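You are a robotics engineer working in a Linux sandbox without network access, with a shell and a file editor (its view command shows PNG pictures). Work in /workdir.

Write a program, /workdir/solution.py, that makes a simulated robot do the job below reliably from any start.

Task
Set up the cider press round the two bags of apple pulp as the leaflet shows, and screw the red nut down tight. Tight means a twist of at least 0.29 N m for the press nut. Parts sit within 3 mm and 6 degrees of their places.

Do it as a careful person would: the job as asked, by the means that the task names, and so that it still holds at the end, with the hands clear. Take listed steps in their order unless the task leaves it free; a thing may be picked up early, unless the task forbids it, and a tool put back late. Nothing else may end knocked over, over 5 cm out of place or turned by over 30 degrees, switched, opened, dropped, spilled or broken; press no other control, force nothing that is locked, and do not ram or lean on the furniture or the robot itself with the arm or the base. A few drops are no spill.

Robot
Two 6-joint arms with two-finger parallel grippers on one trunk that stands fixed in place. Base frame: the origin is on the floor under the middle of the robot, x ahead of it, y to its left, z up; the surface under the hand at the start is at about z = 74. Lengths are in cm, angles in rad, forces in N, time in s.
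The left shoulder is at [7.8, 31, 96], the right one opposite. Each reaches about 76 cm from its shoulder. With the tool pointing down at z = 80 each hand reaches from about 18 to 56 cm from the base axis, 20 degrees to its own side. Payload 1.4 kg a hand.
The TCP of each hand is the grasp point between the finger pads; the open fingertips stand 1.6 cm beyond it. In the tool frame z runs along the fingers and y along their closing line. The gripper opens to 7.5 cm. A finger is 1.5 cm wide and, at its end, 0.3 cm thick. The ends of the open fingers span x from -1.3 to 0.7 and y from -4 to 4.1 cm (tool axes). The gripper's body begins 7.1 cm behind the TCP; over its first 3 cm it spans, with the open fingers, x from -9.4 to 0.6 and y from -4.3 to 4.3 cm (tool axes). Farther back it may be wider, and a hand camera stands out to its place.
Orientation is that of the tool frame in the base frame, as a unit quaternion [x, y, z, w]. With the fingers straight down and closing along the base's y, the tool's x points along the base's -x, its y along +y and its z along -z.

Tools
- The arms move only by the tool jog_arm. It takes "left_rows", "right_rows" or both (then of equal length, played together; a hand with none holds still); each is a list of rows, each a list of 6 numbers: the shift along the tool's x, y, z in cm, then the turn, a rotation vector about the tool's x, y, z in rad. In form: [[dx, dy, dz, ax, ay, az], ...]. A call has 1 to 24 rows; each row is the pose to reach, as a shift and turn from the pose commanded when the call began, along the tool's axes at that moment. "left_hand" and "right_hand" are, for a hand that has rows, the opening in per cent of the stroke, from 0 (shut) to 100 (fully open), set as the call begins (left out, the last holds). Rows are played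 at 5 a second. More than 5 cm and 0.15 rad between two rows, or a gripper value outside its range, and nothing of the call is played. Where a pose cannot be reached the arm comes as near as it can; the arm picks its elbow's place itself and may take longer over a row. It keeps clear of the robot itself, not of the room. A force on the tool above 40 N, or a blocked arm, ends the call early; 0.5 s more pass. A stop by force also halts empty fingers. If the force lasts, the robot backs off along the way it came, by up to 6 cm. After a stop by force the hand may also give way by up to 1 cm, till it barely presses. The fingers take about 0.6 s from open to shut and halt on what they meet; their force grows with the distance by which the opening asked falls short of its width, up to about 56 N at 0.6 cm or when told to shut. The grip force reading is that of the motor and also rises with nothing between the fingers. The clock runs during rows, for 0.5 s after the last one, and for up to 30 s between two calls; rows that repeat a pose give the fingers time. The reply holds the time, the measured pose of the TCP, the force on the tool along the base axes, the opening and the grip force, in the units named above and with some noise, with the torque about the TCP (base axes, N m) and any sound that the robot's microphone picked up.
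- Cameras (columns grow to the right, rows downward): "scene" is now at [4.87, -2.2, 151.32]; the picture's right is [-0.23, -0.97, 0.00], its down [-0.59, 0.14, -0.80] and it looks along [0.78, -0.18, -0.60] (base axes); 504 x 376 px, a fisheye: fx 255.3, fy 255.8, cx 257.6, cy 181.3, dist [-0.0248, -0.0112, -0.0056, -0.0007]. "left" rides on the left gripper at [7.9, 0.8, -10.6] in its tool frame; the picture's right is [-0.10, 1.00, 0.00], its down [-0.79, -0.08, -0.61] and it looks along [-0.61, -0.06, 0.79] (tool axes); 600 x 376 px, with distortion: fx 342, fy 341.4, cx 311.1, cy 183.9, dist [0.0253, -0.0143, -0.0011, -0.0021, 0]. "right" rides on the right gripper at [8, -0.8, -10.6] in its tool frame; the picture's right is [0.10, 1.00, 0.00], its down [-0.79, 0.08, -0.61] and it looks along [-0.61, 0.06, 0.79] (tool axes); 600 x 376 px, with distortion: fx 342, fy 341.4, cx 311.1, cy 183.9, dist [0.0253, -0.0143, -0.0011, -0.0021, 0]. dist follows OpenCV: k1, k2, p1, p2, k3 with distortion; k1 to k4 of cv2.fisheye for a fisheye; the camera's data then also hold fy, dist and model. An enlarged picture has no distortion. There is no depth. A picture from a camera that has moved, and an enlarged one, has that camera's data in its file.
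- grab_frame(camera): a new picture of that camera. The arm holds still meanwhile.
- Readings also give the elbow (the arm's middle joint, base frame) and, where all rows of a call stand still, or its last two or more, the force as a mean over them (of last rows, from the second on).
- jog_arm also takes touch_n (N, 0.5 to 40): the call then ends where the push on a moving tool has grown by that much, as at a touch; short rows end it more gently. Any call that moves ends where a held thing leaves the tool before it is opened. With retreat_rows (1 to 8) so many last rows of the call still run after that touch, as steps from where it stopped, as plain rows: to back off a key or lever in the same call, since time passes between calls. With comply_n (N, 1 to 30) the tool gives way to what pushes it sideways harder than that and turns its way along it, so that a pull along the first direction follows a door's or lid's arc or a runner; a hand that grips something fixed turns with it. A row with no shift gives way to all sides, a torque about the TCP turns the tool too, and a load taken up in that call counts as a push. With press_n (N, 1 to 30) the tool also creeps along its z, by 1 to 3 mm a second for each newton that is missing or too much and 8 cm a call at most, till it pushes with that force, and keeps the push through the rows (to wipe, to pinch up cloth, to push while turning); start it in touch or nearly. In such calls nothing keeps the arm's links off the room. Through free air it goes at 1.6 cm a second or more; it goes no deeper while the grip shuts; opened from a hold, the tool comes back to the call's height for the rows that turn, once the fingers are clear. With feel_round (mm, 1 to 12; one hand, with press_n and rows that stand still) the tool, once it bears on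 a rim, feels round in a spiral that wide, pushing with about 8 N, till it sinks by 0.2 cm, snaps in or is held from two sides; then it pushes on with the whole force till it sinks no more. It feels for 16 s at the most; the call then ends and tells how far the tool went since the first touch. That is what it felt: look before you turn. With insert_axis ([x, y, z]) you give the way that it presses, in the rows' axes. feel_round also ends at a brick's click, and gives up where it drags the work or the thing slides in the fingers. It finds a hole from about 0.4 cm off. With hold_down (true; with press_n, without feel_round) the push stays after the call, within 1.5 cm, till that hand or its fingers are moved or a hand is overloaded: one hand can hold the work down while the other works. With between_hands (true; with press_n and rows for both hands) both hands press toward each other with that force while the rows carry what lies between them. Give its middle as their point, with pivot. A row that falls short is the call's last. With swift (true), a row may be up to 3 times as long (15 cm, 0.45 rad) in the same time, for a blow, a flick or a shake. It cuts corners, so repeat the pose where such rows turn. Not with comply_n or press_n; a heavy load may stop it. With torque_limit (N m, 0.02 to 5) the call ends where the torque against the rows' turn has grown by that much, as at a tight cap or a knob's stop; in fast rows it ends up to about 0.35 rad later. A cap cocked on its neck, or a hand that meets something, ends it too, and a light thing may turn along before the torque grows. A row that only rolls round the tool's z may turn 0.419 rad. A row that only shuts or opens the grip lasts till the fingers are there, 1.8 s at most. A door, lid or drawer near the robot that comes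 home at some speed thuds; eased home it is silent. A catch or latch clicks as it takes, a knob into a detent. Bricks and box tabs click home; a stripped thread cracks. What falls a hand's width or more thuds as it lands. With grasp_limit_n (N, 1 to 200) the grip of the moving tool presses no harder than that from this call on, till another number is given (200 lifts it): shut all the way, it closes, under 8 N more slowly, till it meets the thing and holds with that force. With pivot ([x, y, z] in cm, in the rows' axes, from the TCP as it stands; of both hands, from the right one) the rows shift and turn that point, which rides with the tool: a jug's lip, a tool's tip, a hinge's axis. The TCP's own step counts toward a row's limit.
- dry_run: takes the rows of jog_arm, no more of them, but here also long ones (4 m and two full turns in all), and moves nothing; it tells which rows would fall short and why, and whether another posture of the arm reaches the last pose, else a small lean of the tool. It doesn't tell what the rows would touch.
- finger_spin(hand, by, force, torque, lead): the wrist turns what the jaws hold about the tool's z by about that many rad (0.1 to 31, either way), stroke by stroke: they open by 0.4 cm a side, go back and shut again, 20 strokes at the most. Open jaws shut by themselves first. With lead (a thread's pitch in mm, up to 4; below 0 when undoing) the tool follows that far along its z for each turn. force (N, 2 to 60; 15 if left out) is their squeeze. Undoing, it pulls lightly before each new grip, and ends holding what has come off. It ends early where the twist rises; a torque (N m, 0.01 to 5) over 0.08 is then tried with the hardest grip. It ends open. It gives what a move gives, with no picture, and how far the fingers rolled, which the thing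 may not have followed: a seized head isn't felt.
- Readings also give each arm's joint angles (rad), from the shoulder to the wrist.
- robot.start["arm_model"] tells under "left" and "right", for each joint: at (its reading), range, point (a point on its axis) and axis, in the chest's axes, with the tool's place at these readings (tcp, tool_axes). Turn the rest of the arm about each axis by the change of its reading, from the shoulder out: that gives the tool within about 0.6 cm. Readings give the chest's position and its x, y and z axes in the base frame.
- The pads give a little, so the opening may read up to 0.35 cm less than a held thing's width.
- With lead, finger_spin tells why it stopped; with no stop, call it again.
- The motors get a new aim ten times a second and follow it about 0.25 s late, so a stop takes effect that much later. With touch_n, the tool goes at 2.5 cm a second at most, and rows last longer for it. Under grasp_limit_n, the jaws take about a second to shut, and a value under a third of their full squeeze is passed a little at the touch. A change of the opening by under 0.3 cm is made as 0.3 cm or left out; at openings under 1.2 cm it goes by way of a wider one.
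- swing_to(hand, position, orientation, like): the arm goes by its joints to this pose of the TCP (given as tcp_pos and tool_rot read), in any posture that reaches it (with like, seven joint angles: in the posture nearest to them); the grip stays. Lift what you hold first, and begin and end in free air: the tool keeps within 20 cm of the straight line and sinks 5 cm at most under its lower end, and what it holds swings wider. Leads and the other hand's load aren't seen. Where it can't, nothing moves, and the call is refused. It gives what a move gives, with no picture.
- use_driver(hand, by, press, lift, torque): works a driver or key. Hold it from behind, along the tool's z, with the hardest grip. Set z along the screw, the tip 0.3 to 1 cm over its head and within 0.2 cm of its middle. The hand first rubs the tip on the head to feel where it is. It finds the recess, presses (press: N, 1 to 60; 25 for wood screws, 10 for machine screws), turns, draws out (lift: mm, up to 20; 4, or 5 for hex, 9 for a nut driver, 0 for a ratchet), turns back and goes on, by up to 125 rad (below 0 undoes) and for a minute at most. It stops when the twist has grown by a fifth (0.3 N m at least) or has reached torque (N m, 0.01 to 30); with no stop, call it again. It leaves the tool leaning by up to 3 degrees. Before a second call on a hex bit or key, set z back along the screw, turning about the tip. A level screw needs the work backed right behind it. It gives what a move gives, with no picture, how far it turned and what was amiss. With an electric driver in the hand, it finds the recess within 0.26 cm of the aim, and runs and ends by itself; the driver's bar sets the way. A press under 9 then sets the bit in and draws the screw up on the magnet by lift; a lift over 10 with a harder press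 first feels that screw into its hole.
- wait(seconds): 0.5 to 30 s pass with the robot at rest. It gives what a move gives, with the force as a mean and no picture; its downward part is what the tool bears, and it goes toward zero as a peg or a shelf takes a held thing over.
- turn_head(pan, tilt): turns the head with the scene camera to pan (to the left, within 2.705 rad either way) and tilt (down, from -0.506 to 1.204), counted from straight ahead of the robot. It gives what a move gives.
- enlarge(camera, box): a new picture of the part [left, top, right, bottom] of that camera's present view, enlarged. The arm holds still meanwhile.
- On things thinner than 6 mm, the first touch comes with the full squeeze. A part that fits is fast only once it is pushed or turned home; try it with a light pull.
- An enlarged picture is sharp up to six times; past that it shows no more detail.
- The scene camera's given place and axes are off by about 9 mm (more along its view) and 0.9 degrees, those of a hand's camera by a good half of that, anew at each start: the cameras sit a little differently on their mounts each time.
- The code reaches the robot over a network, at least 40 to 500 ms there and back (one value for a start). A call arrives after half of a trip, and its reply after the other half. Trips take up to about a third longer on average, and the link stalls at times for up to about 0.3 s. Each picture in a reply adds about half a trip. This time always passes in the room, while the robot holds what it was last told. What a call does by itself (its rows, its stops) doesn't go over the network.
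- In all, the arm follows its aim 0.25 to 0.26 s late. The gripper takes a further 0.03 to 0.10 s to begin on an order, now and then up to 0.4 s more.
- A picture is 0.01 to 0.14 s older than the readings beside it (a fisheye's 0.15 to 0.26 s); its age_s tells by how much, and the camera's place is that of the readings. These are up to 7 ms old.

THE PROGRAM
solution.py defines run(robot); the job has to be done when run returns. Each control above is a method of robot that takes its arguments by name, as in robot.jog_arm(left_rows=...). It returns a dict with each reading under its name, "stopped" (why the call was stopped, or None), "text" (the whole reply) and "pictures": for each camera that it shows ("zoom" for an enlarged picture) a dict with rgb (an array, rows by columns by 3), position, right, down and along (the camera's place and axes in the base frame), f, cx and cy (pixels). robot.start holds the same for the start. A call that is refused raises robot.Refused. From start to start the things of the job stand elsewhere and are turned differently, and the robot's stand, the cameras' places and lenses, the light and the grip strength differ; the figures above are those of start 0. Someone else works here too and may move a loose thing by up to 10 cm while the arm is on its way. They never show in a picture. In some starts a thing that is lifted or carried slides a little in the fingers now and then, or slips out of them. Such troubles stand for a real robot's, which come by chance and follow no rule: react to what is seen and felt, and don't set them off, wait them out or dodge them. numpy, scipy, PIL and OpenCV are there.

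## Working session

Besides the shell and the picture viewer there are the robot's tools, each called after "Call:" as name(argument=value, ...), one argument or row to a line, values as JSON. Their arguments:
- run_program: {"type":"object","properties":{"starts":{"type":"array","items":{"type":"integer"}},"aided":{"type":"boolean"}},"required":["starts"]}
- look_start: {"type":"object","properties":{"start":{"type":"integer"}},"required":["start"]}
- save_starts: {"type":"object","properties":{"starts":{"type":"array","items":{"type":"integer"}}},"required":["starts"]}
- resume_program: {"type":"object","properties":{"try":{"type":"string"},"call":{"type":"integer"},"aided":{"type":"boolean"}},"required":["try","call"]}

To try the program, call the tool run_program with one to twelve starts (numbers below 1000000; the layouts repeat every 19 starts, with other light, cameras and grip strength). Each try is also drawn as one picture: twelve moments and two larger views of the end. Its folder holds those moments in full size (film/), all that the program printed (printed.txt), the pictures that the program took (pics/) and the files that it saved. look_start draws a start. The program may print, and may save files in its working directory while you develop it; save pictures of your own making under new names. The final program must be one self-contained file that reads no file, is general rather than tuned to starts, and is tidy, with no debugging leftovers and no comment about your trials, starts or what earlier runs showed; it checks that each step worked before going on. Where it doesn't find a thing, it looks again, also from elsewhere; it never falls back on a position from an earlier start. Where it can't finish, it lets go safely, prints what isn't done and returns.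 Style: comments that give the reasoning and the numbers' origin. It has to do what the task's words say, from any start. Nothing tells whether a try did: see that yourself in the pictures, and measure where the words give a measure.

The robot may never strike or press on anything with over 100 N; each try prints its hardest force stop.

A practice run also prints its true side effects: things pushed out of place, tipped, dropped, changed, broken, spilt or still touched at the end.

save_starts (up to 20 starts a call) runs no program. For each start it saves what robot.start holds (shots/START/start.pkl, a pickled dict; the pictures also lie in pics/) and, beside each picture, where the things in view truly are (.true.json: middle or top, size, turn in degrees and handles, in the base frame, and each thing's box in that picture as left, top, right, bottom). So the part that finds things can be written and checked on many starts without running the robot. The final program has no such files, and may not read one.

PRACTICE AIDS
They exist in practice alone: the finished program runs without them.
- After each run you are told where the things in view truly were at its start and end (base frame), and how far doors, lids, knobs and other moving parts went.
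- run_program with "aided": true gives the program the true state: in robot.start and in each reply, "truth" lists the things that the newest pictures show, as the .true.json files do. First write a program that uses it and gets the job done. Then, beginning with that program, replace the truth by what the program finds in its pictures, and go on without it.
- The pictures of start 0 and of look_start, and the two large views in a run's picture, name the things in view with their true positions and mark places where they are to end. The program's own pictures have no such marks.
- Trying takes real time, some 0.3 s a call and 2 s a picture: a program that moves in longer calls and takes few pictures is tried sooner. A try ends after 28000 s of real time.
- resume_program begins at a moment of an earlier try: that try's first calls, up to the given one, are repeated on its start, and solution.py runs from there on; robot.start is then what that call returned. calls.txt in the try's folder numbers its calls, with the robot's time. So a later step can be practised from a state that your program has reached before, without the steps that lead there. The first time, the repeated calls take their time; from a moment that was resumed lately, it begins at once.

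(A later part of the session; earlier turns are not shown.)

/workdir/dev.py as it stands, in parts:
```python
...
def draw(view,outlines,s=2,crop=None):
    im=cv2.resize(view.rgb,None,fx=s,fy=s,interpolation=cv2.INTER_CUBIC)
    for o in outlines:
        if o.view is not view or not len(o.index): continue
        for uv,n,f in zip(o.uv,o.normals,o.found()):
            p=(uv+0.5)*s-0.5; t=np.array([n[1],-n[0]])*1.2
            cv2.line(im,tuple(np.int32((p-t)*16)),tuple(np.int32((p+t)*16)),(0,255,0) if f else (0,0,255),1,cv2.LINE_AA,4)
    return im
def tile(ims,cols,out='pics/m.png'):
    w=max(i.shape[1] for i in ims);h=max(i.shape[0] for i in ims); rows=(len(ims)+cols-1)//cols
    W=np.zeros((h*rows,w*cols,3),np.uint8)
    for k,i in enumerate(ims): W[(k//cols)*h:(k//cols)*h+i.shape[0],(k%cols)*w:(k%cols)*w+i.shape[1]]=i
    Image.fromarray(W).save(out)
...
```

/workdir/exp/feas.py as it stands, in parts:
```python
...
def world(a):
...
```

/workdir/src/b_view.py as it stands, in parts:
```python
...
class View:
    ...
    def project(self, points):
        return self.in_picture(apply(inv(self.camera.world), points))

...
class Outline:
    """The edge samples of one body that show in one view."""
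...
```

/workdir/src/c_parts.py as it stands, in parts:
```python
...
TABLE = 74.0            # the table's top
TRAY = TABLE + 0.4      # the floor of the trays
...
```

```bash
cd /workdir && cat src/e_arm.py src/f_plan.py
```

```text
# --------------------------------------------------------------------------
# The arms. Link lengths and joint ranges are those of robot.start["arm_model"];
# the gripper's form is fitted to pictures of it.
# --------------------------------------------------------------------------

LINKS = np.array([26.4, 25.22, 7.4])        # upper arm, forearm, wrist
ELBOW_BEND = 0.2403                         # the elbow's reading with the arm straight
WRIST_POINT = np.array([-4.4, 0, -16.62])   # where the last two axes meet, in the tool's frame
DOWN = np.diag([-1.0, 1.0, -1.0])
# The elbow stays bent: in a straighter arm the force reckoned from the motors runs wild.
RANGES = np.array([[-2.58, 3.02], [-1.536, 2.059], [0.58, 3.054], [-1.536, 1.536], [0.035, 3.107], [-2.059, 2.059]])
STROKE = 7.5

# A finger's sections from the tip back: z, the far and the near x, the inner face's y at both, the outer y
FINGER = np.array([[1.59, -0.44, 0.61, 0.0, 0.0, 0.267], [0.4, -1.54, 0.61, 0.0, 0.0, 0.479],
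                   [-1.1, -2.91, 0.61, 0.084, 0.03, 0.745], [-2.6, -4.25, 0.61, 0.174, 0.047, 1.35],
                   [-4.1, -6.45, 0.61, 0.44, 0.13, 2.01], [-5.3, -9.3, 0.78, 0.2, 0.22, 2.29]])


def finger_shape(side):
    s = Shape(0.15)
    z, far, near, inner_far, inner_near, outer = FINGER.T
    rings = np.transpose([[far, side * inner_far, z], [near, side * inner_near, z],
                          [near, side * outer, z], [far, side * outer, z]], (2, 0, 1))
    for a, b in zip(rings, rings[1:]):
        s.hull([a, b])
        back, flank = unit(np.cross(EY, b[0] - a[0])), unit(np.cross(EX, b[2] - a[2]))
        s.line(a[0], b[0], -side * EY, back * np.sign(back[2]))
        s.line(a[1], b[1], -side * EY, EX, crease=False)
        s.line(a[2], b[2], flank * np.sign(side * flank[1]), EX, crease=False)
    s.line(*rings[0, :2], -side * EY, EZ)
    s.line(*rings[0, 1:3], EX, EZ)
    return s.hull(list(itertools.product((-9.4, 0.7), (0.2 * side, 2.4 * side), (-5.3, -7.1)))).finish(13)


def finger_balls():
    """Balls (x, y, z, radius) that fill a finger."""
    balls = []
    for z in np.r_[1.45:-2.7:-0.55, -3.2:-6.5:-1.0]:
        _, far, near, inner, _, outer = (np.interp(-z, -FINGER[:, 0], column) for column in FINGER.T)
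        r = (outer - inner) / 2
        xs = np.linspace(far + 0.6 * r, near - 0.8 * r, int((near - far) / max(0.55, 1.3 * r)) + 2)
        balls += [(x, inner + r, z, r + 0.05 * (1.45 - z)) for x in xs]     # more margin away from the tip
    return np.array(balls)


FINGER_SHAPES = {side: finger_shape(side) for side in (1, -1)}
PALM_SHAPE = Shape().box((-9.4, -4.3, -8.7), (0.7, 4.3, -6.2), edges=None).finish(14)
FINGER_BALLS = finger_balls()
CAMERA_BALL = (8.9, 0, -12.0, 2.9)
# Palm, motor, camera stalk and camera, each with about 0.5 cm of margin
BODY_BALLS = np.array([(x, y, -7.5, 1.9) for x in np.linspace(-8.4, -0.4, 6) for y in np.linspace(-3.2, 3.2, 5)]
                      + [(-4.4, 0, z, 3.5) for z in (-10.5, -13)] + [(-8.4, y, -9.7, 1.9) for y in (-2.5, 0, 2.5)]
                      + [(x, y, -12.2, 1.1) for x in np.arange(-0.5, 7, 1.2) for y in (-1, 1)] + [CAMERA_BALL])


def gripper_balls(width):
    finger = FINGER_BALLS + [0, width / 2, 0, 0]
    return np.vstack([finger, finger * [1, -1, 1, 1], BODY_BALLS])


def shoulder(side):
    return np.array([6.0, 30.0 * side, 96.0])


def arm_points(side, q):
    """The elbow, the forearm's end and the wrist point."""
    slopes = np.cumsum(q[..., 1:4] + [0, -ELBOW_BEND, ELBOW_BEND], axis=-1)[..., None]
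    points = 2 * EX + np.cumsum(LINKS[:, None] * (np.sin(slopes) * EX + np.cos(slopes) * EZ), axis=-2)
    return apply(pose(rot(-side * q[..., :1] * EZ), shoulder(side)), points)


def forward(side, q):
    """The tool's pose for joint angles (the six real ones of the seven that are read)."""
    R = rot(-side * q[..., :1] * EZ) @ rot((q[..., 1:4].sum(-1, keepdims=True) - np.pi) * EY) \
        @ rot(side * (q[..., 4:5] - np.pi / 2) * EX) @ DOWN @ rot(-side * q[..., 5:] * EZ)
    return pose(R, arm_points(side, q)[..., 2, :] - R @ WRIST_POINT)


def inverse(side, T):
    """Joint angles for a tool pose; out of reach, the elbow comes out straight, and so out of range."""
    wrist = T[..., :3, 3] + T[..., :3, :3] @ WRIST_POINT - shoulder(side)
    azimuth = np.arctan2(wrist[..., 1], wrist[..., 0])
    R = rot(-azimuth[..., None] * EZ) @ T[..., :3, :3]
    slope = np.arctan2(R[..., 0, 2], R[..., 2, 2]) % (2 * np.pi)
    ahead = np.sin(slope)[..., None] * R[..., 2, :] - np.cos(slope)[..., None] * R[..., 0, :]
    r = np.hypot(wrist[..., 0], wrist[..., 1]) - 2 - LINKS[2] * np.sin(slope)
    z = wrist[..., 2] - LINKS[2] * np.cos(slope)
    upper, fore = LINKS[:2]
    bend = np.arccos(((r * r + z * z - upper ** 2 - fore ** 2) / (2 * upper * fore)).clip(-1, 1))
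    lift = np.arctan2(r, z) - np.arctan2(fore * np.sin(bend), upper + fore * np.cos(bend))
    return np.stack([-side * azimuth, lift, bend + ELBOW_BEND, slope - lift - bend - ELBOW_BEND,
                     np.pi / 2 + side * np.arcsin(R[..., 1, 2].clip(-1, 1)),
                     -side * np.arctan2(ahead[..., 1], -ahead[..., 0])], -1)


def slack(q):
    """How far the nearest joint is from the end of its range."""
    return np.minimum(q - RANGES[:, 0], RANGES[:, 1] - q).min(-1)


def tool_pose(p, yaw=0.0, pitch=0.0, roll=0.0):
    """The fingers down, then rolled sideways, pitched forward and turned left (degrees)."""
    return shift(*p) @ turned(0, 0, yaw) @ turned(0, -pitch, 0) @ turned(roll, 0, 0) @ pose(DOWN)


class Trouble(Exception):
    """A step didn't go as it should."""


class Errors:
    """How the true tool differs from the one that is read; a Kalman filter learns it from pictures.

    The state: an offset for each joint, its sag for each cm of lever, the arm's pose
    in the scene camera's world, and a small rest that holds only near where it was seen.
    """

    SIGMAS = np.r_[0.02, 0.025, 0.03, 0.05, 0.05, 0.05, 0, 4e-4, 6e-4, 2e-3, 2e-3, 2e-3,
                   0.9, 0.9, 0.6, 0.006, 0.006, 0.016, 0.12, 0.12, 0.12, 0.004, 0.004, 0.004]
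    MIDDLE = shift(40, 0, TABLE)

    def __init__(self, side):
        self.side, self.state, self.covariance = side, np.zeros(24), np.diag(self.SIGMAS ** 2)

    def offsets(self, q, state):
        nudged = q[..., None, :] + 1e-3 * np.r_[np.zeros((1, 6)), np.eye(6)]
        heights = forward(self.side, nudged)[..., 2, :] @ [-3, 0, -9, 1]    # of the gripper's middle
        return state[..., :6] + state[..., 6:12] * (heights[..., 1:] - heights[..., :1]) / 1e-3

    def base(self, state):
        return self.MIDDLE @ from_row(state[..., 12:18]) @ inv(self.MIDDLE)

    def true_pose(self, q, state=None):
        state = self.state if state is None else state
        return self.base(state) @ forward(self.side, q + self.offsets(q, state)) @ from_row(state[..., 18:])

    def joints_for(self, T):
        """The readings at which the tool truly is at T."""
        q = inverse(self.side, inv(self.base(self.state)) @ T @ inv(from_row(self.state[18:])))
        return q - self.offsets(q, self.state)

    def fade(self, distance, angle):
        keep = np.r_[np.ones(18), np.full(6, np.exp(-distance / 20 - angle / 0.8))]
        self.state = self.state * keep
        self.covariance = self.covariance * np.outer(keep, keep) + np.diag((1 - keep ** 2) * self.SIGMAS ** 2)

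    def prior(self, q):
        """The covariance of the tool's pose, and how that pose follows the state."""
        J = to_row(inv(self.true_pose(q)) @ self.true_pose(q, self.state + 1e-5 * np.eye(24))).T / 1e-5
        return J @ self.covariance @ J.T + np.diag(np.r_[np.full(3, 0.03), np.full(3, 0.0015)] ** 2), J

    def learn(self, q, T, covariance):
        """Takes in a fit of the tool's pose that was made under this filter's prior."""
        before, J = self.prior(q)
        gain = self.covariance @ J.T @ np.linalg.inv(before)
        self.covariance = self.covariance - gain @ (before - covariance) @ gain.T
        expected, start = self.true_pose(q), self.state
        wanted = J @ gain @ to_row(inv(expected) @ T)
        self.state = start + gain @ to_row(inv(expected) @ T)
        # A large first step isn't quite linear; the rest of it is made up.
        self.state += gain @ (wanted - to_row(inv(expected) @ self.true_pose(q)))


class Arm:
    """One arm: where its hand truly is, and moves to true poses."""

    def __init__(self, robot, name):
        self.robot, self.name, self.side = robot, name, 1 if name == "left" else -1
        self.errors, self.hand, self.held = Errors(self.side), Node(np.eye(4)), None
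        self.fingers = [Node(np.eye(4), self.hand, FINGER_SHAPES[side]) for side in (1, -1)]
        self.parts = self.fingers + [Node(np.eye(4), self.hand, PALM_SHAPE)]
        self.read = None
        self.take_in(robot.start)
        self.mount = inv(self.read) @ camera_pose(robot.start["pictures"][name])    # as it is said to be
        self.camera = Node(self.mount, self.hand)
        self.aim = self.read            # the pose last commanded, from which rows count
        self.trim = np.zeros(6)         # what the command is ahead by, against friction and load
        self.rest = self.errors.joints_for(tool_pose((22, 47 * self.side, 100), yaw=45 * self.side))

    def take_in(self, reply):
        def reading(key):
            return np.array(reply[f"{self.name}_{key}"], float)

        read = pose(Rotation.from_quat(reading("tool_rot")).as_matrix(), reading("tcp_pos"))
        if self.read is not None:
            self.errors.fade(*gap(self.read, read))
        self.read, self.q, self.reply = read, inverse(self.side, read), reply
        self.width, self.force = float(reading("gripper_width")), reading("force")
        self.hand.T = self.errors.true_pose(self.q)
        for finger, side in zip(self.fingers, (1, -1)):
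            finger.T = shift(y=side * self.width / 2)

    def command(self, q):
        T = forward(self.side, q)
        return pose(rot(self.trim[3:]) @ T[..., :3, :3], T[..., :3, 3] + self.trim[:3])

    def jog(self, poses, opening=None, **options):
        """Plays commanded poses as rows. A stop is Trouble, unless the options ask for stops."""
        if opening is not None:
            options[f"{self.name}_hand"] = float(np.clip(100 * opening / STROKE, 0, 100))
        rows = to_row(inv(self.aim) @ np.array(poses))
        self.take_in(self.robot.jog_arm(**{f"{self.name}_rows": rows.tolist()}, **options))
        stopped = self.reply["stopped"]
        self.aim = self.read if stopped else poses[-1]
        if stopped and not {"touch_n", "torque_limit", "press_n"} & set(options):
            raise Trouble(f"the {self.name} arm was stopped: {stopped}")

    def follow(self, path, speed=3.0, opening=None):
        """Goes through joint angles at up to `speed` cm a row, easing in and out so that the arm doesn't swing."""
        corners = np.vstack([inverse(self.side, self.untrimmed_aim()), path])
        along = np.linspace(0, len(corners) - 1, 24 * len(corners))
        dense = np.column_stack([np.interp(along, np.arange(len(corners)), joint) for joint in corners.T])
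        T = forward(self.side, dense)
        distance, angle = gap(T[:-1], T[1:])
        effort = np.r_[0, np.cumsum(np.maximum(distance / speed, angle / min(0.11, 0.06 * speed)) + 1e-9)]
        marks = np.linspace(0, effort[-1], int(effort[-1] / 17) + 2)
        for first, last in zip(marks, marks[1:]):
            count = int(last - first + min(5, 1.5 + 1.5 * np.sqrt((last - first) * speed)))
            pace = np.minimum(np.minimum(np.arange(count) + 0.5, count - np.arange(count) - 0.5), 4)
            at = first + (last - first) * np.cumsum(pace) / pace.sum()
            self.jog(self.command(np.column_stack([np.interp(at, effort, joint) for joint in dense.T])), opening)
            opening = None

    def untrimmed_aim(self):
        return pose(rot(-self.trim[3:]) @ self.aim[:3, :3], self.aim[:3, 3] - self.trim[:3])

    def move(self, T, speed=0.8):
        """A straight move to a true pose."""
        distance, angle = gap(self.hand.T, T)
        count = int(distance / 1.5 + angle / 0.1) + 1
        path = self.errors.joints_for(between(self.hand.T, T, (np.arange(count) + 1) / count))
        if slack(path).min() < 0:
            raise Trouble(f"the {self.name} arm can't reach there")
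        self.follow(path, speed)

    def miss(self, T, point):
        """What the hand lacks to T: the shift of a point of it and the turn, along the world's axes."""
        return np.r_[(T - self.hand.T)[:3] @ np.r_[point, 1], rot_vector(T[:3, :3] @ self.hand.T[:3, :3].T)]

    def settle(self, T, within=0.1, point=PAD, tries=5):
        """Trims the command until a point of the hand is where it would be at T; heights count half."""
        for _ in range(tries):
            miss = self.miss(T, point)
            askew = np.linalg.norm(miss[3:]) > 0.017
            if np.linalg.norm(miss[:3] * [1, 1, 0.5]) < within and not askew:
                break
            self.trim += self.miss(T, np.zeros(3)) if askew else np.r_[miss[:3], 0, 0, 0]
            self.trim = self.trim.clip(-np.repeat([2.0, 0.08], 3), np.repeat([2.0, 0.08], 3))
            self.follow([self.errors.joints_for(T)], 0.4)

    def grip(self, opening, force=200):
        self.jog([self.aim], opening, grasp_limit_n=force)


# --------------------------------------------------------------------------
# Planning: which hand takes a part how, and by which way it goes
# --------------------------------------------------------------------------

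FAR = 3.0       # clearances beyond this are all as good
GAPE = 1.5      # by how much the fingers open wider than what they are to take
LET_GO = 0.7    # and than what they let go of
# The plate on which the arms stand juts out over the table.
BASE_PLATE = Node(np.eye(4), shape=Shape().box((-20, -40, 70), (15.5, 40, 90), edges=None).finish(120))


def clearance(arm, T, width, bodies, load=None):
    """For each tool pose, the least gap between the bodies and the arm with its load."""
    balls = gripper_balls(width)
    if load:
        points = apply(load.T, load.kind.points)
        balls = np.vstack([balls, np.c_[points, np.zeros(len(points))]])
    elbow, forearm, wrist = np.moveaxis(arm_points(arm.side, inverse(arm.side, T)), 1, 0)
    links = np.stack([wrist] + [forearm + k * (elbow - forearm) for k in (0, 0.15, 0.3, 0.5)], 1)
    points = np.concatenate([apply(T, balls[:, :3]), links], 1).reshape(-1, 3)
    radii = np.tile(np.r_[balls[:, 3], np.full(5, 4.5)], len(T))
    # Only the fingertips may come close to the table, as trays have rims and holders.
    gaps = points[:, 2] - radii - TABLE - np.where(radii > 0.45, 1.6, 0)
    for body in bodies:
        corners = apply(body.world, body.shape.corners)
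        for group, radius in ((radii <= 1, 1), (radii > 1, 4.5)):
            near = in_box(points, corners.min(0) - FAR - radius, corners.max(0) + FAR + radius)
            near = near[group[near]]
            found = body.shape.distance(apply(inv(body.world), points[near]), FAR + radius)
            gaps[near] = np.minimum(gaps[near], found - radii[near])
    # The camera on its stalk can also meet the arm's own forearm.
    camera = T[:, :3] @ np.r_[CAMERA_BALL[:3], 1]
    own = np.linalg.norm(links[:, 1:] - camera[:, None], axis=-1).min(1) - 7.5
    return np.minimum(np.minimum(gaps.reshape(len(T), -1).min(1), 3 * own), FAR)


def backed_off(T, distance):
    """The tool drawn back, half along its fingers and half upward."""
    return pose(T[..., :3, :3], T[..., :3, 3] + distance * unit(EZ - T[..., :3, 2]))


def raised(T, height):
    return shift(z=height) @ T


def stand_off(kind):
    """How far back the fingertips are well clear of a part that they are to take."""
    return 5.5 if kind in (BAG, STAVE) else 4.5


class Grips:
    """Ways in which one arm may hold a part: the tool's poses on it, the widths, and what each costs so far."""

    def __init__(self, arm, T, widths, costs):
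        good = np.flatnonzero(np.isfinite(costs))
        good = good[np.argsort(costs[good])]
        self.arm, self.T, self.widths, self.costs = arm, T[good], widths[good], costs[good]

    def plus(self, costs):
        return Grips(self.arm, self.T, self.widths, self.costs + costs)

    def few(self, count=14):
        """The cheapest of each attitude."""
        first = np.sort(np.unique(np.rint(self.T[:, :3, 1:3].reshape(-1, 6) * 8) + 0.0, axis=0, return_index=True)[1])
        first = first[:count]
        return Grips(self.arm, self.T[first], self.widths[first], self.costs[first])

    @property
    def cost(self):
        return self.costs.min(initial=np.inf)


def all_grips(arm, kind):
    return Grips(arm, kind.grips, kind.widths, kind.costs)


def present_grip(arm):
    return Grips(arm, inv(arm.held.T)[None], np.array([arm.width]), np.zeros(1))


def strain(arm, ways):
    """The cost of ways (lists of tool poses) for the joints: they like room, and a tool that hangs down."""
    room = slack(arm.errors.joints_for(ways)).min(1)
    lean = np.degrees(np.arccos(-ways[:, 0, 2, 2].clip(-1, 1)))
    return np.where((room > 0.05) & (lean < 75), 6 * np.maximum(0.3 - room, 0) + (lean / 45) ** 2, np.inf)


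def rate(arm, ways, widths, bodies, graze=0.0):
    """The cost of each way with the gaps that it leaves; infinite where it can't be gone."""
    cost = strain(arm, ways) if len(ways) else np.zeros(0)
    for width in np.unique(widths):
        chosen = np.flatnonzero(np.isfinite(cost) & (widths == width))
        if len(chosen):
            free = clearance(arm, ways[chosen].reshape(-1, 4, 4), width, bodies).reshape(len(chosen), -1).min(1)
            cost[chosen] += np.where(free > 0.1 - graze, 3 * np.maximum(0.8 - free, 0), np.inf)
    return cost


def pick_costs(grips, thing, bodies):
    """The cost of taking a thing where it lies, by each of the grips."""
    T = thing.world @ grips.T
    cost, down = np.full(len(T), np.inf), T[:, 2, 2] < -0.25
    if down.any():
        ways = [backed_off(T[down], k * stand_off(thing.kind)) for k in (0, 0.25, 0.6, 1)] + [raised(T[down], 3)]
        cost[down] = rate(grips.arm, np.stack(ways, 1), np.minimum(grips.widths[down] + GAPE, STROKE), bodies)
    return cost


def way_to(place, T):
    """The tool's poses on the way into a place and out again; T is its pose in the place's frame."""
    way_in = [place.world @ shift(*offset) @ T for offset in place.way_in]
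    seated = place.world @ shift(z=place.drop) @ T
    halves = [(a + b) / 2 for a, b in zip(way_in, way_in[1:] + [seated])]
    return np.stack([seated] + way_in + halves + [backed_off(seated, k * stand_off(place.kind)) for k in (0.4, 1)], -3)


def put_costs(grips, place, bodies):
    """The cost of setting a part into a place, for each of the turns that will do and each grip."""
    T = place.turns[:, None] @ grips.T
    down = (place.world @ T)[..., 2, 2] < -0.25
    costs = np.full(down.shape, np.inf)
    if down.any():
        # A round part has the same few poses over and over; each is rated once.
        widths = np.broadcast_to(grips.widths, down.shape)[down]
        _, first, same = np.unique(np.c_[T[down].reshape(-1, 16), widths].round(3) + 0.0, axis=0,
                                   return_index=True, return_inverse=True)
        costs[down] = rate(grips.arm, way_to(place, T[down][first]), widths[first] + LET_GO, bodies,
                           place.graze)[same.ravel()]
    return costs


def resting_place(bench, thing, holds, onward=None):
    """A bare spot to which one of the holds can bring a thing, and from which an onward grip can take it.

    Returns the cost, that hold and the place. Spots are first ranked by the joints' strain alone, which is quick.
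    """
    kind, bodies = thing.kind, bench.obstacles(thing)
    spots = bench.ground.spots(kind)
    spots = spots[np.random.default_rng(0).permutation(len(spots))[:900]]
    holds, onward = [grips.few() for grips in holds], [grips.few() for grips in onward or []]
    turns = kind.alike[::1 + len(kind.alike) // 7]

    def rough(options):
        best = np.full(len(spots), np.inf)
        for grips in options:
            T = (turns[:, None] @ grips.T).reshape(-1, 4, 4)
            for grip, cost in zip(T, np.tile(grips.costs, len(turns))):
                if len(spots) and (spots[0] @ grip)[2, 2] < -0.25:
                    ways = np.stack([spots @ grip, raised(spots @ grip, 4)], 1)
                    best = np.minimum(best, cost + strain(grips.arm, ways))
        return best

    # A spot hard by other things would leave no room for the hand.
    points = apply(spots, kind.points[::4])
    room = np.min([body.shape.distance(apply(inv(body.world), points.reshape(-1, 3)), 6.0) for body in bodies],
                  axis=0).reshape(points.shape[:2]).min(1)
    estimates = rough(holds) + (rough(onward) if onward else 0) + np.where(room > 1, 0.4 * (6 - room), np.inf)
    best = np.inf, None, None
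    for count, k in enumerate(np.argsort(estimates)[:120]):
        if not np.isfinite(estimates[k]) or (count > 15 and best[0] < estimates[k] + 3):
            break
        place = Place(kind, spots[k], ((0, 0, 2.6), (0, 0, 0.9)))
        hold = min((grips.plus(put_costs(grips, place, bodies).min(0)) for grips in holds), key=lambda g: g.cost)
        cost = hold.cost + 0.4 * (6 - room[k])
        if onward and cost < best[0]:
            cost += min(grips.plus(pick_costs(grips, Node(spots[k] @ turn, kind=kind), bodies)).cost
                        for grips in onward for turn in turns)
        if cost < best[0]:
            best = cost, hold, place
    return best


def plan(bench, place, things):
    """How to get one of the things into a place, or nearer to that: the thing, its grips, and where it goes."""
    bodies = bench.obstacles()
    held = [arm for arm in bench.arms if arm.held]
    onward = [grips.plus(put_costs(grips, place, bench.obstacles(*things[:len(things) == 1])).min(0))
              for grips in (all_grips(arm, place.kind) for arm in bench.arms)]
    if held:
        holds = {held[0].held: [present_grip(held[0])]}
        direct = [(held[0].held, grips.plus(put_costs(grips, place, bodies).min(0))) for grips in holds[held[0].held]]
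    else:
        direct = [(thing, grips.plus(pick_costs(grips, thing, bodies) + thing.stigma))
                  for thing in things for grips in onward]
    thing, grips = min(direct, key=lambda option: option[1].cost)
    best = grips.cost, thing, grips, place
    if best[0] > (np.inf if held else 10) or not np.isfinite(best[0]):
        # One hand can't do it in one go, or only barely: the part is set down on the way and taken anew.
        if not held:
            holds = {thing: [grips.plus(pick_costs(grips, thing, bodies) + thing.stigma)
                             for grips in (all_grips(arm, place.kind) for arm in bench.arms)] for thing in things}
        for thing in sorted(holds, key=lambda thing: min(grips.cost for grips in holds[thing]))[:2]:
            cost, grips, spot = resting_place(bench, thing, holds[thing], onward)
            if cost + 1 < best[0]:
                best = cost + 1, thing, grips, spot
    if not np.isfinite(best[0]):
        raise Trouble(f"no hand can bring a {place.kind.name} to its place")
    return best[1:]


def way_up(arm, q, width, bodies):
    """Joint angles that lead straight up from these until the hand and its load are in the clear."""
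    heights = np.arange(0, 12.1, 1.0)
    T = np.array([raised(arm.errors.true_pose(q), height) for height in heights])
    path, room = arm.errors.joints_for(T), clearance(arm, T, width, bodies, arm.held)
    barred = (room < min(room[0] - 0.1, 0.4)) | (slack(path) < min(slack(q) - 0.01, 0.05))
    merit = np.where(np.cumsum(barred) > 0, -np.inf, np.minimum(room, 2.2) - 0.07 * heights)
    return np.r_[[q], path[1:merit.argmax() + 1]]


def find_path(arm, start, goal, width, bodies):
    """Joint angles that lead from start to goal: a tree grows from each, over random poses, until they meet."""
    rng = np.random.default_rng(0)
    end_poses = arm.errors.true_pose(np.array([start, goal]))
    end_room = clearance(arm, end_poses, width, bodies, arm.held)

    def free(q):
        # Fast moves stray by a centimetre, hence the margin; less will do near the slow ends.
        T = arm.errors.true_pose(q)
        distance, angle = gap(T[:, None], end_poses)
        needed = (end_room - 0.15 + 0.15 * (distance + 8 * angle)).min(1).clip(max=margin)
        return clearance(arm, T, width, bodies, arm.held) > needed

    def length(a, b):
        return np.linalg.norm((a - b) * [40, 40, 30, 18, 18, 10], axis=-1)     # each joint's usual lever

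    def passable(a, b):
        count = int(length(a, b) / 1.3) + 2
        q = a + np.outer(np.arange(1, count) / count, b - a)
        return free(q[(count - 2) % 6 // 2::6]).all() and free(q).all()

    def shortened(route):
        if len(route) < 3:
            return route
        last = next(k for k in range(len(route) - 1, 0, -1) if k == 1 or passable(route[0], route[k]))
        return route[:1] + shortened(route[last:])

    for margin, count in ((1.8, 80), (1.2, 250), (0.6, 500)):
        if passable(start, goal):
            return np.array([goal])
        T = arm.errors.true_pose(start + np.outer(rng.uniform(-0.3, 1.3, count).clip(0, 1), goal - start))
        wander = rng.normal(size=(count, 6)) * [6, 6, 3, 0.2, 0.2, 0.3] * np.linspace(0.1, 2 / margin, count)[:, None]
        T = pose(rot(wander[:, 3:]) @ T[:, :3, :3], T[:, :3, 3] + wander[:, :3] + np.outer(rng.uniform(0, 13, count), EZ))
        upward = np.array([raised(end, height) for height in (3, 6, 9, 12) for end in end_poses])
        nodes = arm.errors.joints_for(np.r_[upward, T])
        nodes = nodes[slack(nodes) > 0.05]
        trees = [[start]], [[goal]]     # each holds the routes from its root
        for node in nodes[free(nodes)] if len(nodes) else []:
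            joined = []
            for tree in trees:
                nearest = sorted(tree, key=lambda route: length(route[-1], node))[:2]
                route = next((route for route in nearest if passable(route[-1], node)), None)
                if route:
                    tree.append(route + [node])
                    joined.append(route)
            if len(joined) == 2:
                return np.array(shortened(joined[0] + [node] + joined[1][::-1])[1:])
    raise Trouble(f"no free way for the {arm.name} arm")
```

```bash
cd /workdir && cat src/g_bench.py src/h_work.py; cat exp/dbg.py exp/e10.py exp/feas.py dev.py build.py
```

```text
# --------------------------------------------------------------------------
# What is where: kept up to date from the scene camera and the hands' cameras
# --------------------------------------------------------------------------

class Bench:
    """The robot and the things before it. The world is the scene camera's, levelled on the pan."""

    def __init__(self, robot):
        self.robot = robot
        self.arms = [Arm(robot, "left"), Arm(robot, "right")]
        self.eye = self.view = self.pan = self.fence = self.area = self.ground = None
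        self.things = []

    def obstacles(self, *ignored):
        known = [BASE_PLATE, self.fence, self.pan] + self.things
        return [body for body in known if body and body not in ignored + tuple(arm.held for arm in self.arms)]

    def travel(self, arm, q, opening=None):
        """Takes an arm to joint angles by a free way, after the other has made room."""
        for other in self.arms:
            if other is not arm and q is not arm.rest:
                self.park(other)
        width = arm.width if opening is None else max(arm.width, opening)
        bodies = self.obstacles()
        up, down = (way_up(arm, end, width, bodies) for end in (arm.q, q))
        across = find_path(arm, up[-1], down[-1], width, bodies)
        if len(up) > 1:
            arm.follow(up[1:], 1.5)
        arm.trim = arm.trim * (arm.held is not None) * np.r_[EZ, 0, 0, 0]
        for corner in across:
            arm.follow([corner], opening=opening)
        if len(down) > 1:
            arm.settle(arm.errors.true_pose(down[-1]), 0.3)
            arm.follow(down[-2::-1], 1.2)

    def park(self, arm):
        if np.abs(arm.q - arm.rest).max() > 0.1:
            self.travel(arm, arm.rest)

    def panorama(self):
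        """The whole table in eight enlargements, with both arms out of the way."""
        for arm in self.arms:
            self.park(arm)
        if self.eye is None:
            self.robot.turn_head(pan=0.0, tilt=1.0)
        whole = self.robot.grab_frame(camera="scene")["pictures"]["scene"]
        tiles = [self.robot.enlarge(camera="scene", box=fisheye_box(whole, centre - 0.225, centre + 0.225))
                 for centre in np.array(list(itertools.product((-0.6, -0.2, 0.2, 0.6), (-0.2, 0.22))))]
        picture = stitch([tile["pictures"]["zoom"] for tile in tiles], (-0.81, -0.41), (0.81, 0.43))
        self.eye = self.eye or Node(camera_pose(picture))
        self.view = View(picture, self.eye)
        return self.view

    def survey(self):
        """Checks every known thing against a new panorama, and looks for those that are missing."""
        view = self.panorama()
        self.relocate_pan(view)
        for thing in self.loose():
            others = [body for body in [self.pan] + self.things if body is not thing]
            probe = Node(thing.world, kind=thing.kind)
            share, count = agreement([settle(view, probe, others, spread((0.15, 0.15, 0), (0, 0, 2), probe.T))])
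            if thing.quality < SURE or (count > 25 and share < 0.5):
                self.things.remove(thing)
        finder = Finder(view, [self.pan] + self.things, False)
        self.things += finder.accept(SURE)
        self.fence = find_fence(view, [self.pan] + self.things)
        self.things += finder.accept(0.46, self.fence)
        self.things += Finder(view, [self.pan] + self.things, True).accept(0.5, self.fence)
        if self.area is None:
            # The table reaches at least as far as the parts on it do, and the trays a little farther.
            points = np.vstack([apply(thing.world, thing.kind.points)[:, :2] for thing in [self.pan] + self.things])
            self.area = np.array([points.min(0) - 2, points.max(0) + 2])
        self.ground = Ground(view, [self.pan, self.fence] + self.things, self.area)

    def loose(self, kind=None):
        """The things that are neither in the press nor in a hand."""
        return [thing for thing in self.things if thing.parent is None and kind in (None, thing.kind)]

    def relocate_pan(self, view):
        if self.pan:
            start = self.pan.T
            outline = settle(view, self.pan, self.things, spread((0.3, 0.3, 0), (0, 0, 1.5)))
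            if agreement([outline])[0] > 0.7:
                return face_pan(view, self.pan, self.things)
            self.pan.T = start
        found = find_pan(view, level_camera=self.pan is None)
        if found is None:
            raise Trouble("the pan isn't to be seen")
        self.pan = self.pan or found
        self.pan.T, self.pan.doubt = found.T, spread((0.04, 0.04, 0), (0, 0, 0.15))

    def grab(self, arm):
        return self.robot.grab_frame(camera=arm.name)["pictures"][arm.name]

    def look(self, arm, focus=None, prior=None, picture=None):
        """Fits the hand's pose, and one thing's within a prior, to a picture of the hand's camera.

        Returns the share of that thing's outline which is found, and the same for all the rest.
        """
        view = View(picture or self.grab(arm), arm.camera)
        bodies = [self.pan] + self.things + arm.parts
        eye = arm.camera.world[:3, 3]
        around = [body for body in [self.pan] + self.things
                  if body is not focus and np.linalg.norm(body.world[:3, 3] - eye) < 45]
        priors = {arm.hand: root(arm.errors.prior(arm.q)[0]), **{body: body.doubt for body in around}}
        if focus:
            priors[focus] = focus.doubt if prior is None else prior
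        means = {node: node.T for node in priors}
        size = np.abs(priors[arm.hand][3:]).max()
        for scale in (1, 0.35) if size > 0.015 else (1,):
            search([Outline(view, body, bodies) for body in around], arm.hand, scale * priors[arm.hand], 800)
        if focus:
            for scale in (1, 0.3):
                search([Outline(view, focus, bodies)], focus, scale * priors[focus], 800)
        outlines = {body: Outline(view, body, bodies) for body in around + [focus] * bool(focus)}
        covariances = refine(list(outlines.values()), priors, means)
        share, count = agreement([outlines.pop(focus)] if focus else [])
        share *= min(count / 20, 1)
        rest, count = agreement(outlines.values())
        rest = rest if count > 40 else share
        self.note(arm, view, focus, share, rest, means, covariances)
        if rest > 0.55:
            arm.errors.learn(arm.q, arm.hand.T, covariances[arm.hand])
        arm.hand.T = arm.errors.true_pose(arm.q)
        for node in around + [focus] * bool(focus):
            if node is focus and share > 0.55:
                node.doubt = root(2 * covariances[node])
            elif node is not self.pan or rest <= 0.55:
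                node.T = means[node]
        return share, rest

    def note(self, *args):
        pass

    def calibrate(self, arm):
        """Learns the arm's errors from views of the pan, and the camera's mount from its own fingers."""
        target = self.pan.T[:3, 3] + 4 * EZ
        heading = np.degrees(np.arctan2(*(target - shoulder(arm.side))[1::-1]))
        shots = []
        for opening, turn, pitch, roll in ((2.5, 0, 30, 0), (5.0, 25, 12, 15), (3.5, -25, 20, -15)):
            # The pan is to lie some 30 cm before the camera, in the part of the picture above the fingers.
            T = np.array([tool_pose(target, heading + turn, pitch + more, roll) @ shift(5, 0, -back)
                          for more in (0, 12, 24) for back in (24, 21, 18)])
            good = (slack(arm.errors.joints_for(T)) > 0.12) & (clearance(arm, T, STROKE, self.obstacles()) >= FAR)
            if good.any():
                self.travel(arm, arm.errors.joints_for(T[good.argmax()]), opening)
                arm.take_in(self.robot.wait(seconds=0.7))
                shots.append((self.grab(arm), arm.width))
                self.fit_mount(arm, shots)
                self.look(arm, picture=shots[-1][0])

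    def fit_mount(self, arm, shots):
        hand = Node(np.eye(4))
        camera, prior = Node(arm.camera.T, hand), spread(0.45, 0.3)
        rigs = [(View(picture, camera), [Node(shift(y=side * width / 2), hand, FINGER_SHAPES[side]) for side in (1, -1)])
                for picture, width in shots]

        def outlines():
            return [Outline(view, finger, fingers) for view, fingers in rigs for finger in fingers]

        for scale in (1.1, 0.6, 0.2) if len(shots) == 1 else (0.2,):
            search(outlines(), camera, scale * prior)
        refine(outlines(), {camera: prior}, {camera: arm.mount})
        arm.camera.T = camera.T


# --------------------------------------------------------------------------
# Taking a part and setting it into a place
# --------------------------------------------------------------------------

def pick(bench, arm, thing, grip):
    """Takes a thing by one of its grips and lifts it clear."""
    kind = thing.kind
    width = kind.widths[grip]
    opening = min(width + GAPE, STROKE)

    def target():
        return thing.world @ kind.grips[grip]

    bench.travel(arm, arm.errors.joints_for(backed_off(target(), stand_off(kind))), opening)
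    for distance, doubt in ((stand_off(kind), spread((0.3, 0.3, 0), (0, 0, 3), thing.world)), (2.0, np.zeros((6, 0)))):
        arm.move(backed_off(target(), distance))
        arm.settle(backed_off(target(), distance), 0.25)
        if bench.look(arm, thing, np.c_[thing.doubt, doubt])[0] < 0.55:
            raise Trouble(f"the {kind.name} isn't where it was seen")
    arm.move(backed_off(target(), 0.4), 0.5)
    arm.settle(backed_off(target(), 0.4), 0.15)
    arm.move(target(), 0.4)
    arm.settle(target(), 0.1, tries=3)
    hold = inv(arm.hand.T) @ thing.world
    arm.grip(0, kind.squeeze)
    print("  gripped", arm.width, width, arm.reply[arm.name + "_gripper_force"])
    if abs(arm.width - width) > 0.6:
        arm.grip(opening)
        raise Trouble(f"the fingers didn't close on the {kind.name}")
    # The pads square the part up and centre it; along their faces it stays as it was.
    off = to_row(hold @ kind.grips[grip]) * [1, 0, 1, 0, 1, 0]
    thing.parent, thing.T, arm.held = arm.hand, from_row(off) @ inv(kind.grips[grip]), thing
    arm.move(raised(arm.hand.T, 3.0))


def check_hold(bench, arm, first):
    """Looks how the held thing lies in the fingers, and where the hand is."""
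    thing = arm.held
    loose = 3 if thing.kind in (BAG, HOOP, PAN) else 1
    usual = spread((0.15, 0.04 * loose, 0.15), (0.5 * loose, 1.2 * loose, 0.5 * loose), thing.T, PAD)
    slid = spread((0.5, 0.1, 0.6), (loose, 6, loose), thing.T, PAD)
    picture = bench.grab(arm)
    for prior in (usual if first else np.c_[thing.doubt, 0.4 * usual], slid):
        share, rest = bench.look(arm, thing, prior, picture)
        if share > 0.6:
            break
    else:
        raise Trouble(f"the {thing.kind.name} isn't in the fingers as it was")
    if rest < 0.55:
        raise Trouble("the press isn't where it was seen")


def lower(arm, target, height, end, point):
    """Creeps down from a height over the target to another; returns the height at which the hand stays.

    The arm is soft: when it falls 5 mm behind, it pushes with a few newtons, and that ends it.
    """
    start = height
    while height > end + 1e-6:
        height = max(end, height - (0.2 if start - height < 1.0 else 0.5))
        arm.follow([arm.errors.joints_for(raised(target, height))], 0.4)
        miss = arm.miss(raised(target, height), point)
        print("   h %.2f" % height, miss[:3], arm.force)
        if miss[2] < -0.5:
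            break
        if miss[2] > -0.25:
            arm.trim[:2] += 0.7 * miss[:2]
    return -arm.miss(target, point)[2]


def put(bench, arm, place, turn):
    """Sets the held thing into a place, lets go, and looks at it; turn is one of its like turns."""
    thing, kind = arm.held, place.kind

    def target(offset=(0, 0, 0)):
        return place.world @ shift(*offset) @ kind.alike[turn] @ inv(thing.T)

    def foot():
        points = apply(thing.T, kind.points)
        heights = points @ arm.hand.T[2, :3]
        return points[heights < heights.min() + 0.5].mean(0)

    bench.travel(arm, arm.errors.joints_for(target(place.way_in[0])))
    for k, offset in enumerate(place.way_in):
        arm.move(target(offset))
        arm.settle(target(offset), 0.2, foot())
        check_hold(bench, arm, k == 0)
    hover = place.way_in[-1][2]
    arm.settle(raised(target(), hover), 0.06, foot(), 8)
    left = lower(arm, target(), hover, place.drop - 0.3, foot())
    print("  left", left)
    if left > place.drop + 0.4:
        raise Trouble(f"the {kind.name} doesn't go down into its place")
    release(bench, arm, place.base)
    thing.T = place.T @ kind.alike[turn]
    thing.doubt = spread((0.15, 0.15, 0.15), 2)
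    arm.move(backed_off(arm.hand.T, stand_off(kind)))
    share, _ = bench.look(arm, thing)
    print("  placed", kind.name, "%.2f" % share, to_row(inv(place.T) @ thing.T @ inv(kind.alike[turn])) * [1, 1, 1, 57, 57, 57])
    place.thing = thing


def release(bench, arm, base):
    thing, arm.held = arm.held, None
    # The command is eased to where the hand is, or the arm would spring when the fingers open.
    arm.trim[:] = 0
    arm.follow([arm.q], 0.4)
    thing.hang_on(base)
    arm.grip(min(arm.width + LET_GO + 0.1, STROKE))
import pickle, time
np.set_printoptions(precision=2,suppress=True,linewidth=190)
_count=[0]
def _draw(view,outlines,s=1.5):
    im=cv2.resize(view.rgb,None,fx=s,fy=s,interpolation=cv2.INTER_CUBIC)
    for o in outlines:
        if not len(o.index): continue
        for uv,n,f in zip(o.uv,o.normals,o.found()):
            p=(uv+0.5)*s-0.5; t=np.array([n[1],-n[0]])*1.2
            cv2.line(im,tuple(np.int32((p-t)*16)),tuple(np.int32((p+t)*16)),(0,255,0) if f else (0,0,255),1,cv2.LINE_AA,4)
    return im
def _note(self,arm,view,focus,share,rest,means,cov):
    _count[0]+=1; bodies=[self.pan]+self.things+arm.parts
    cv2.imwrite('L%03d.jpg'%_count[0],_draw(view,[Outline(view,b,bodies) for b in bodies])[...,::-1],[1,88])
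    k=[1,1,1,57.3,57.3,57.3]
    print('  L%d t%.0f'%(_count[0],arm.reply['clock']),arm.name[0],'%.2f %.2f'%(share,rest),'hand',to_row(inv(means[arm.hand])@arm.hand.T)*k,*((focus.kind.name,to_row(inv(means[focus])@focus.T)*k,np.sqrt(np.diag(cov[focus]))[:3]) if focus else ()))
Bench.note=_note
_survey=Bench.survey
def _s(self):
    t=time.process_time()
    try: _survey(self)
    finally:
        _count[0]+=1; b=[self.pan]+self.things
        if self.pan: cv2.imwrite('L%03d.jpg'%_count[0],_draw(self.view,[Outline(self.view,x,b) for x in b],1)[...,::-1],[1,88])
        print('  L%d survey %d things %.0fs'%(_count[0],len(self.things),time.process_time()-t))
Bench.survey=_s
def drag(robot,bench):
    pan=bench.pan
    site=(pan.world@PAN.grips@np.r_[PAD,1])[:,:3]-pan.T[:3,3]; costs=[pick_costs(a,pan,bench.obstacles())+np.abs(np.arctan2(site[:,1],-site[:,0]))*5 for a in bench.arms]; print(site[costs[0].argmin()],costs[0].min(),costs[1].min())
    k=int(np.argmin([c.min() for c in costs])); arm=bench.arms[k]; g=costs[k].argmin()
    bench.calibrate(arm)
    T=pan.world@PAN.grips[g]
    bench.travel(arm,arm.errors.joints_for(backed_off(T,4.5)),2.0); bench.look(arm)
    T=pan.world@PAN.grips[g]
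    arm.move(T); arm.settle(T,0.15); arm.grip(0)
    hold=inv(arm.hand.T)@pan.T; P0=pan.T.copy(); X=shift(-8,0,0)@T
    arm.follow([arm.errors.joints_for(X)],0.5)
    for k in range(2):
        m=arm.miss(X,PAD); print(m,arm.force); arm.trim[:2]+=m[:2]; arm.follow([arm.errors.joints_for(X)],0.4)
    arm.trim[:]=0; arm.follow([arm.q],0.4)
    pan.T=arm.hand.T@hold; print(to_row(inv(P0)@pan.T))
    arm.grip(1.5); arm.move(backed_off(arm.hand.T,5)); pan.T=flat(*pan.T[:2,3],TABLE,yaw_of(pan.T)); bench.survey(); print(to_row(inv(P0)@pan.T))
def run(robot):
    bench=Bench(robot); bench.survey(); pan=bench.pan
    if pan.T[0,3]>50: return drag(robot,bench)
    arm=bench.arms[1]; bench.calibrate(arm)
    top=apply(pan.T,np.array([[0,0,SPINDLE_TOP]]))[0]
    for dx,w in ((0,3.0),(-3.0,3.0)):
        T=tool_pose(top+[dx,0,2.5]); bench.travel(arm,arm.errors.joints_for(T),w); arm.settle(T,0.1); bench.look(arm); arm.settle(T,0.1)
        T=raised(T,-6.5); arm.move(T); arm.settle(T,0.1)
        for h in np.arange(0.5,4.6,0.5):
            arm.follow([arm.errors.joints_for(raised(T,-h))],0.4); print('%.2f'%(top[2]-arm.hand.T[2,3]),end=' ')
        print(); arm.move(raised(T,6))
    nut=bench.loose(NUT)[0]; c=pick_costs(arm,nut,bench.obstacles()); g=c.argmin(); pick(bench,arm,nut,g)
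    def target(h,a=0): return pan.world@shift(z=SPINDLE_TOP+1.38+h)@turned(0,0,a)@inv(nut.T)
    A=np.arange(-360,360,10); ok=slack(arm.errors.joints_for(np.array([target(1,a) for a in A])))>0.1; print(A[ok])
    runs=np.split(A[ok],np.flatnonzero(np.diff(A[ok])>10)+1); r=max(runs,key=len); a0=r[-1]; foot=(nut.T@[0,0,-1.38,1])[:3]
    bench.travel(arm,arm.errors.joints_for(target(1.5,a0))); arm.settle(target(1.5,a0),0.2,foot); check_hold(bench,arm,True)
    arm.move(target(0.35,a0)); arm.settle(target(0.35,a0),0.1,foot); check_hold(bench,arm,False); arm.settle(target(0.35,a0),0.06,foot,8)
    left=lower(arm,target(0,a0),0.35,-1.2,foot); print('left',left)
    for a in range(a0-30,max(r[0],a0-181)-1,-30):
        arm.follow([arm.errors.joints_for(target(left-0.5,a))],1.0); print(a,arm.miss(target(0,a),foot),arm.force,arm.reply['right_moment'])
    print(arm.reply['text'][-300:])
    arm.follow([arm.errors.joints_for(target(left+0.7,a))],0.4); print('pull',arm.miss(target(0,a),foot),arm.force)
    release(bench,arm,pan); arm.move(backed_off(arm.hand.T,4)); nut.doubt=spread(0.2,3); bench.look(arm,nut); print(to_row(nut.T))
import glob,types
for f in sorted(glob.glob('src/*.py'))+['dev.py']: exec(open(f).read())
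import os
def world(a):
    if a.isdigit(): n=int(a); P=pano(n)[0]
    else: n=int(a.split('start')[-1]); P=run_pano(a)
    rb=types.SimpleNamespace(start=pickle.load(open(f'shots/{n%19}/start.pkl','rb'))); b=Bench(rb)
    v=View(P,Node(camera_pose(P))); b.eye=v.camera; b.view=v; b.panorama=lambda:v; f=f'data/w{n}.pkl'
    if os.path.exists(f):
        eye,pan,th=pickle.load(open(f,'rb')); b.eye.T=eye; b.pan=Node(pan,kind=PAN); b.things=[Node(T,kind=KINDS[k]) for k,T in th]
    b.survey(); pickle.dump((b.eye.T,b.pan.T,[(KINDS.index(t.kind),t.T) for t in b.things]),open(f,'wb'))
    return n,b
if __name__=='__main__':
  for a in sys.argv[1:]:
    n,b=world(a); t0=time.time(); out=[]; pan=b.pan; x0=pan.T[0,3]
    if x0>48.5: pan.T=shift(47-x0)@pan.T
    for step in leaflet_steps(pan):
        for p in sorted(step,key=lambda p:-p.world[0,3]):
            name=p.kind.name[:2]*(p.kind is not STAVE)
            for k in range(3):
                try: t,g,to=plan(b,p,b.loose(p.kind))
                except (Trouble,ValueError): 
                    t=b.loose(p.kind); B=b.obstacles(); G=[all_grips(a,p.kind) for a in b.arms]
                    out.append(name+':NO[put %s pick %s spots %d]'%(np.round([g.plus(put_costs(g,p,B).min(0)).cost for g in G],1),[(x.T[:2,3].round(),np.round([g.plus(pick_costs(g,x,B)).cost for g in G],1)) for x in t],len(b.ground.spots(p.kind))))
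                    if t: t[0].parent,t[0].T=pan,p.T
                    break
                turn=put_costs(g,to,b.obstacles(t))[:,0].argmin(); t.parent,t.T=to.base,to.T@to.turns[turn]
                out.append('%s%s%.0f'%(name,g.arm.name[0].upper(),g.cost)+('' if to is p else '>(%.0f,%.0f)'%tuple(to.T[:2,3])))
                if to is p: break
    print(n%19,round(x0),round(pan.T[1,3]),'%.0fs'%(time.time()-t0),' '.join(out).replace('array',''),flush=True)
import pickle, time, glob, sys, json
from PIL import Image
PIXEL_MIDDLE=0.0
def load(f):
    L=pickle.load(open(f,'rb'))
    for e in L:
        if 'pic' in e and e['pic']['rgb'].ndim<3: e['pic']['rgb']=cv2.imdecode(e['pic']['rgb'],1)
    return L
def draw(view,outlines,s=2,crop=None):
    im=cv2.resize(view.rgb,None,fx=s,fy=s,interpolation=cv2.INTER_CUBIC)
    for o in outlines:
        if o.view is not view or not len(o.index): continue
        for uv,n,f in zip(o.uv,o.normals,o.found()):
            p=(uv+0.5)*s-0.5; t=np.array([n[1],-n[0]])*1.2
            cv2.line(im,tuple(np.int32((p-t)*16)),tuple(np.int32((p+t)*16)),(0,255,0) if f else (0,0,255),1,cv2.LINE_AA,4)
    return im
def tile(ims,cols,out='pics/m.png'):
    w=max(i.shape[1] for i in ims);h=max(i.shape[0] for i in ims); rows=(len(ims)+cols-1)//cols
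    W=np.zeros((h*rows,w*cols,3),np.uint8)
    for k,i in enumerate(ims): W[(k//cols)*h:(k//cols)*h+i.shape[0],(k%cols)*w:(k%cols)*w+i.shape[1]]=i
    Image.fromarray(W).save(out)
def truth(n):
    seen={}
    for c in ('scene','left','right'):
        for t in json.load(open(f'shots/{n%19}/pics/000_{c}.true.json'))['things']: seen[(t['name'],tuple(t['centre']))]=t
    return list(seen.values())
np.set_printoptions(precision=3,suppress=True,linewidth=170)
RUNS={n:f'runs/009_start{n}/log.pkl' for n in (19,22,23,26,27,28,29,31,33,34,36)}; RUNS.update({n:f'runs/014_start{n}/log.pkl' for n in (32,35,37)})
def pano(n):
    L=load(RUNS[n]); return stitch([e['pic'] for e in L[1:9]],(-0.81,-0.41),(0.81,0.43)),L
def true_nodes(n):
    K={'press pan':(PAN,shift(0,-0.2,-9.8)),'oak stave':(STAVE,shift()),'pulp bag':(BAG,shift()),'half board':(BOARD,shift(z=-0.95)),'press block':(BLOCK,shift()),'basket hoop':(HOOP,shift())}
    return [Node(flat(*t['centre'],rad(t['yaw']))@K[t['name']][1],None,K[t['name']][0].shape,K[t['name']][0]) for t in truth(n) if t['tilt']<1]
def meas(r,h): return pose(Rotation.from_quat(r[h+'_tool_rot']).as_matrix(),r[h+'_tcp_pos'])
def pic(path):
    p=json.load(open(path[:-4]+'.json')); p['rgb']=np.array(Image.open(path).convert('RGB')); return p
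def run_pano(folder,k=0):
    fs=sorted(glob.glob(folder+'/pics/*_zoom.png'),key=lambda f:int(f.split('/')[-1].split('_')[0]))[8*k:8*k+8]
    return stitch([pic(f) for f in fs],(-0.81,-0.41),(0.81,0.43))
import glob,sys
s=''.join(open(f).read() for f in sorted(glob.glob('src/*.py')))+''.join('\n\n'+open(f).read() for f in sys.argv[1:])
open('solution.py','w').write(s); compile(s,'solution.py','exec'); print(len(s.splitlines()),'lines')
```

View /workdir/start0/pics/000_scene.png

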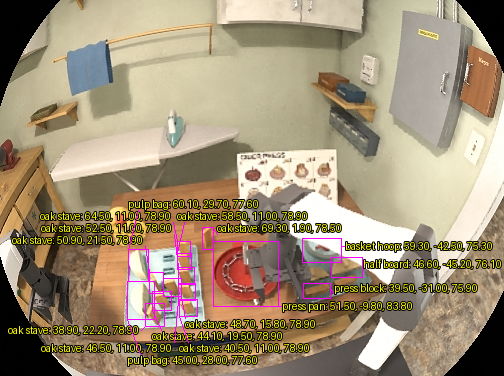

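```bash
cd /workdir && export OMP_NUM_THREADS=1 OPENBLAS_NUM_THREADS=1 && cat > exp/gview.py <<'E'
import sys
sys.argv,args=sys.argv[:1],sys.argv[1:]
exec(open('exp/feas.py').read().split("if __name__")[0])
ims=[]
for a in args:
    n,b=world(a); v=b.view; B=[b.pan]+b.things
    im=draw(v,[Outline(v,x,B) for x in B],1)
    g=b.ground
    for level,col in ((TRAY,(255,0,255)),(TABLE,(0,255,255))):
        c=g.cells[g.room[level][1:-1,1:-1]>0.85]
        for uv in v.project(np.c_[c,np.full(len(c),level)]): cv2.circle(im,np.int32(uv),1,col,-1)
    for s in b.fence.shape.solids[::2]:
        cv2.circle(im,np.int32(v.project(np.array([[s.low[0],(s.low[1]+s.high[1])/2,TABLE]]))[0]),4,(255,255,0),-1)
    cv2.putText(im,str(n%19),(20,60),0,2,(255,255,255),4)
    ims.append(cv2.resize(im,None,fx=0.55,fy=0.55,interpolation=cv2.INTER_AREA))
tile(ims,2)
E
time python3 exp/gview.py 19 22 35 23 26 32
```

```text
real	0m12.839s
user	0m13.830s
sys	0m0.558s
```

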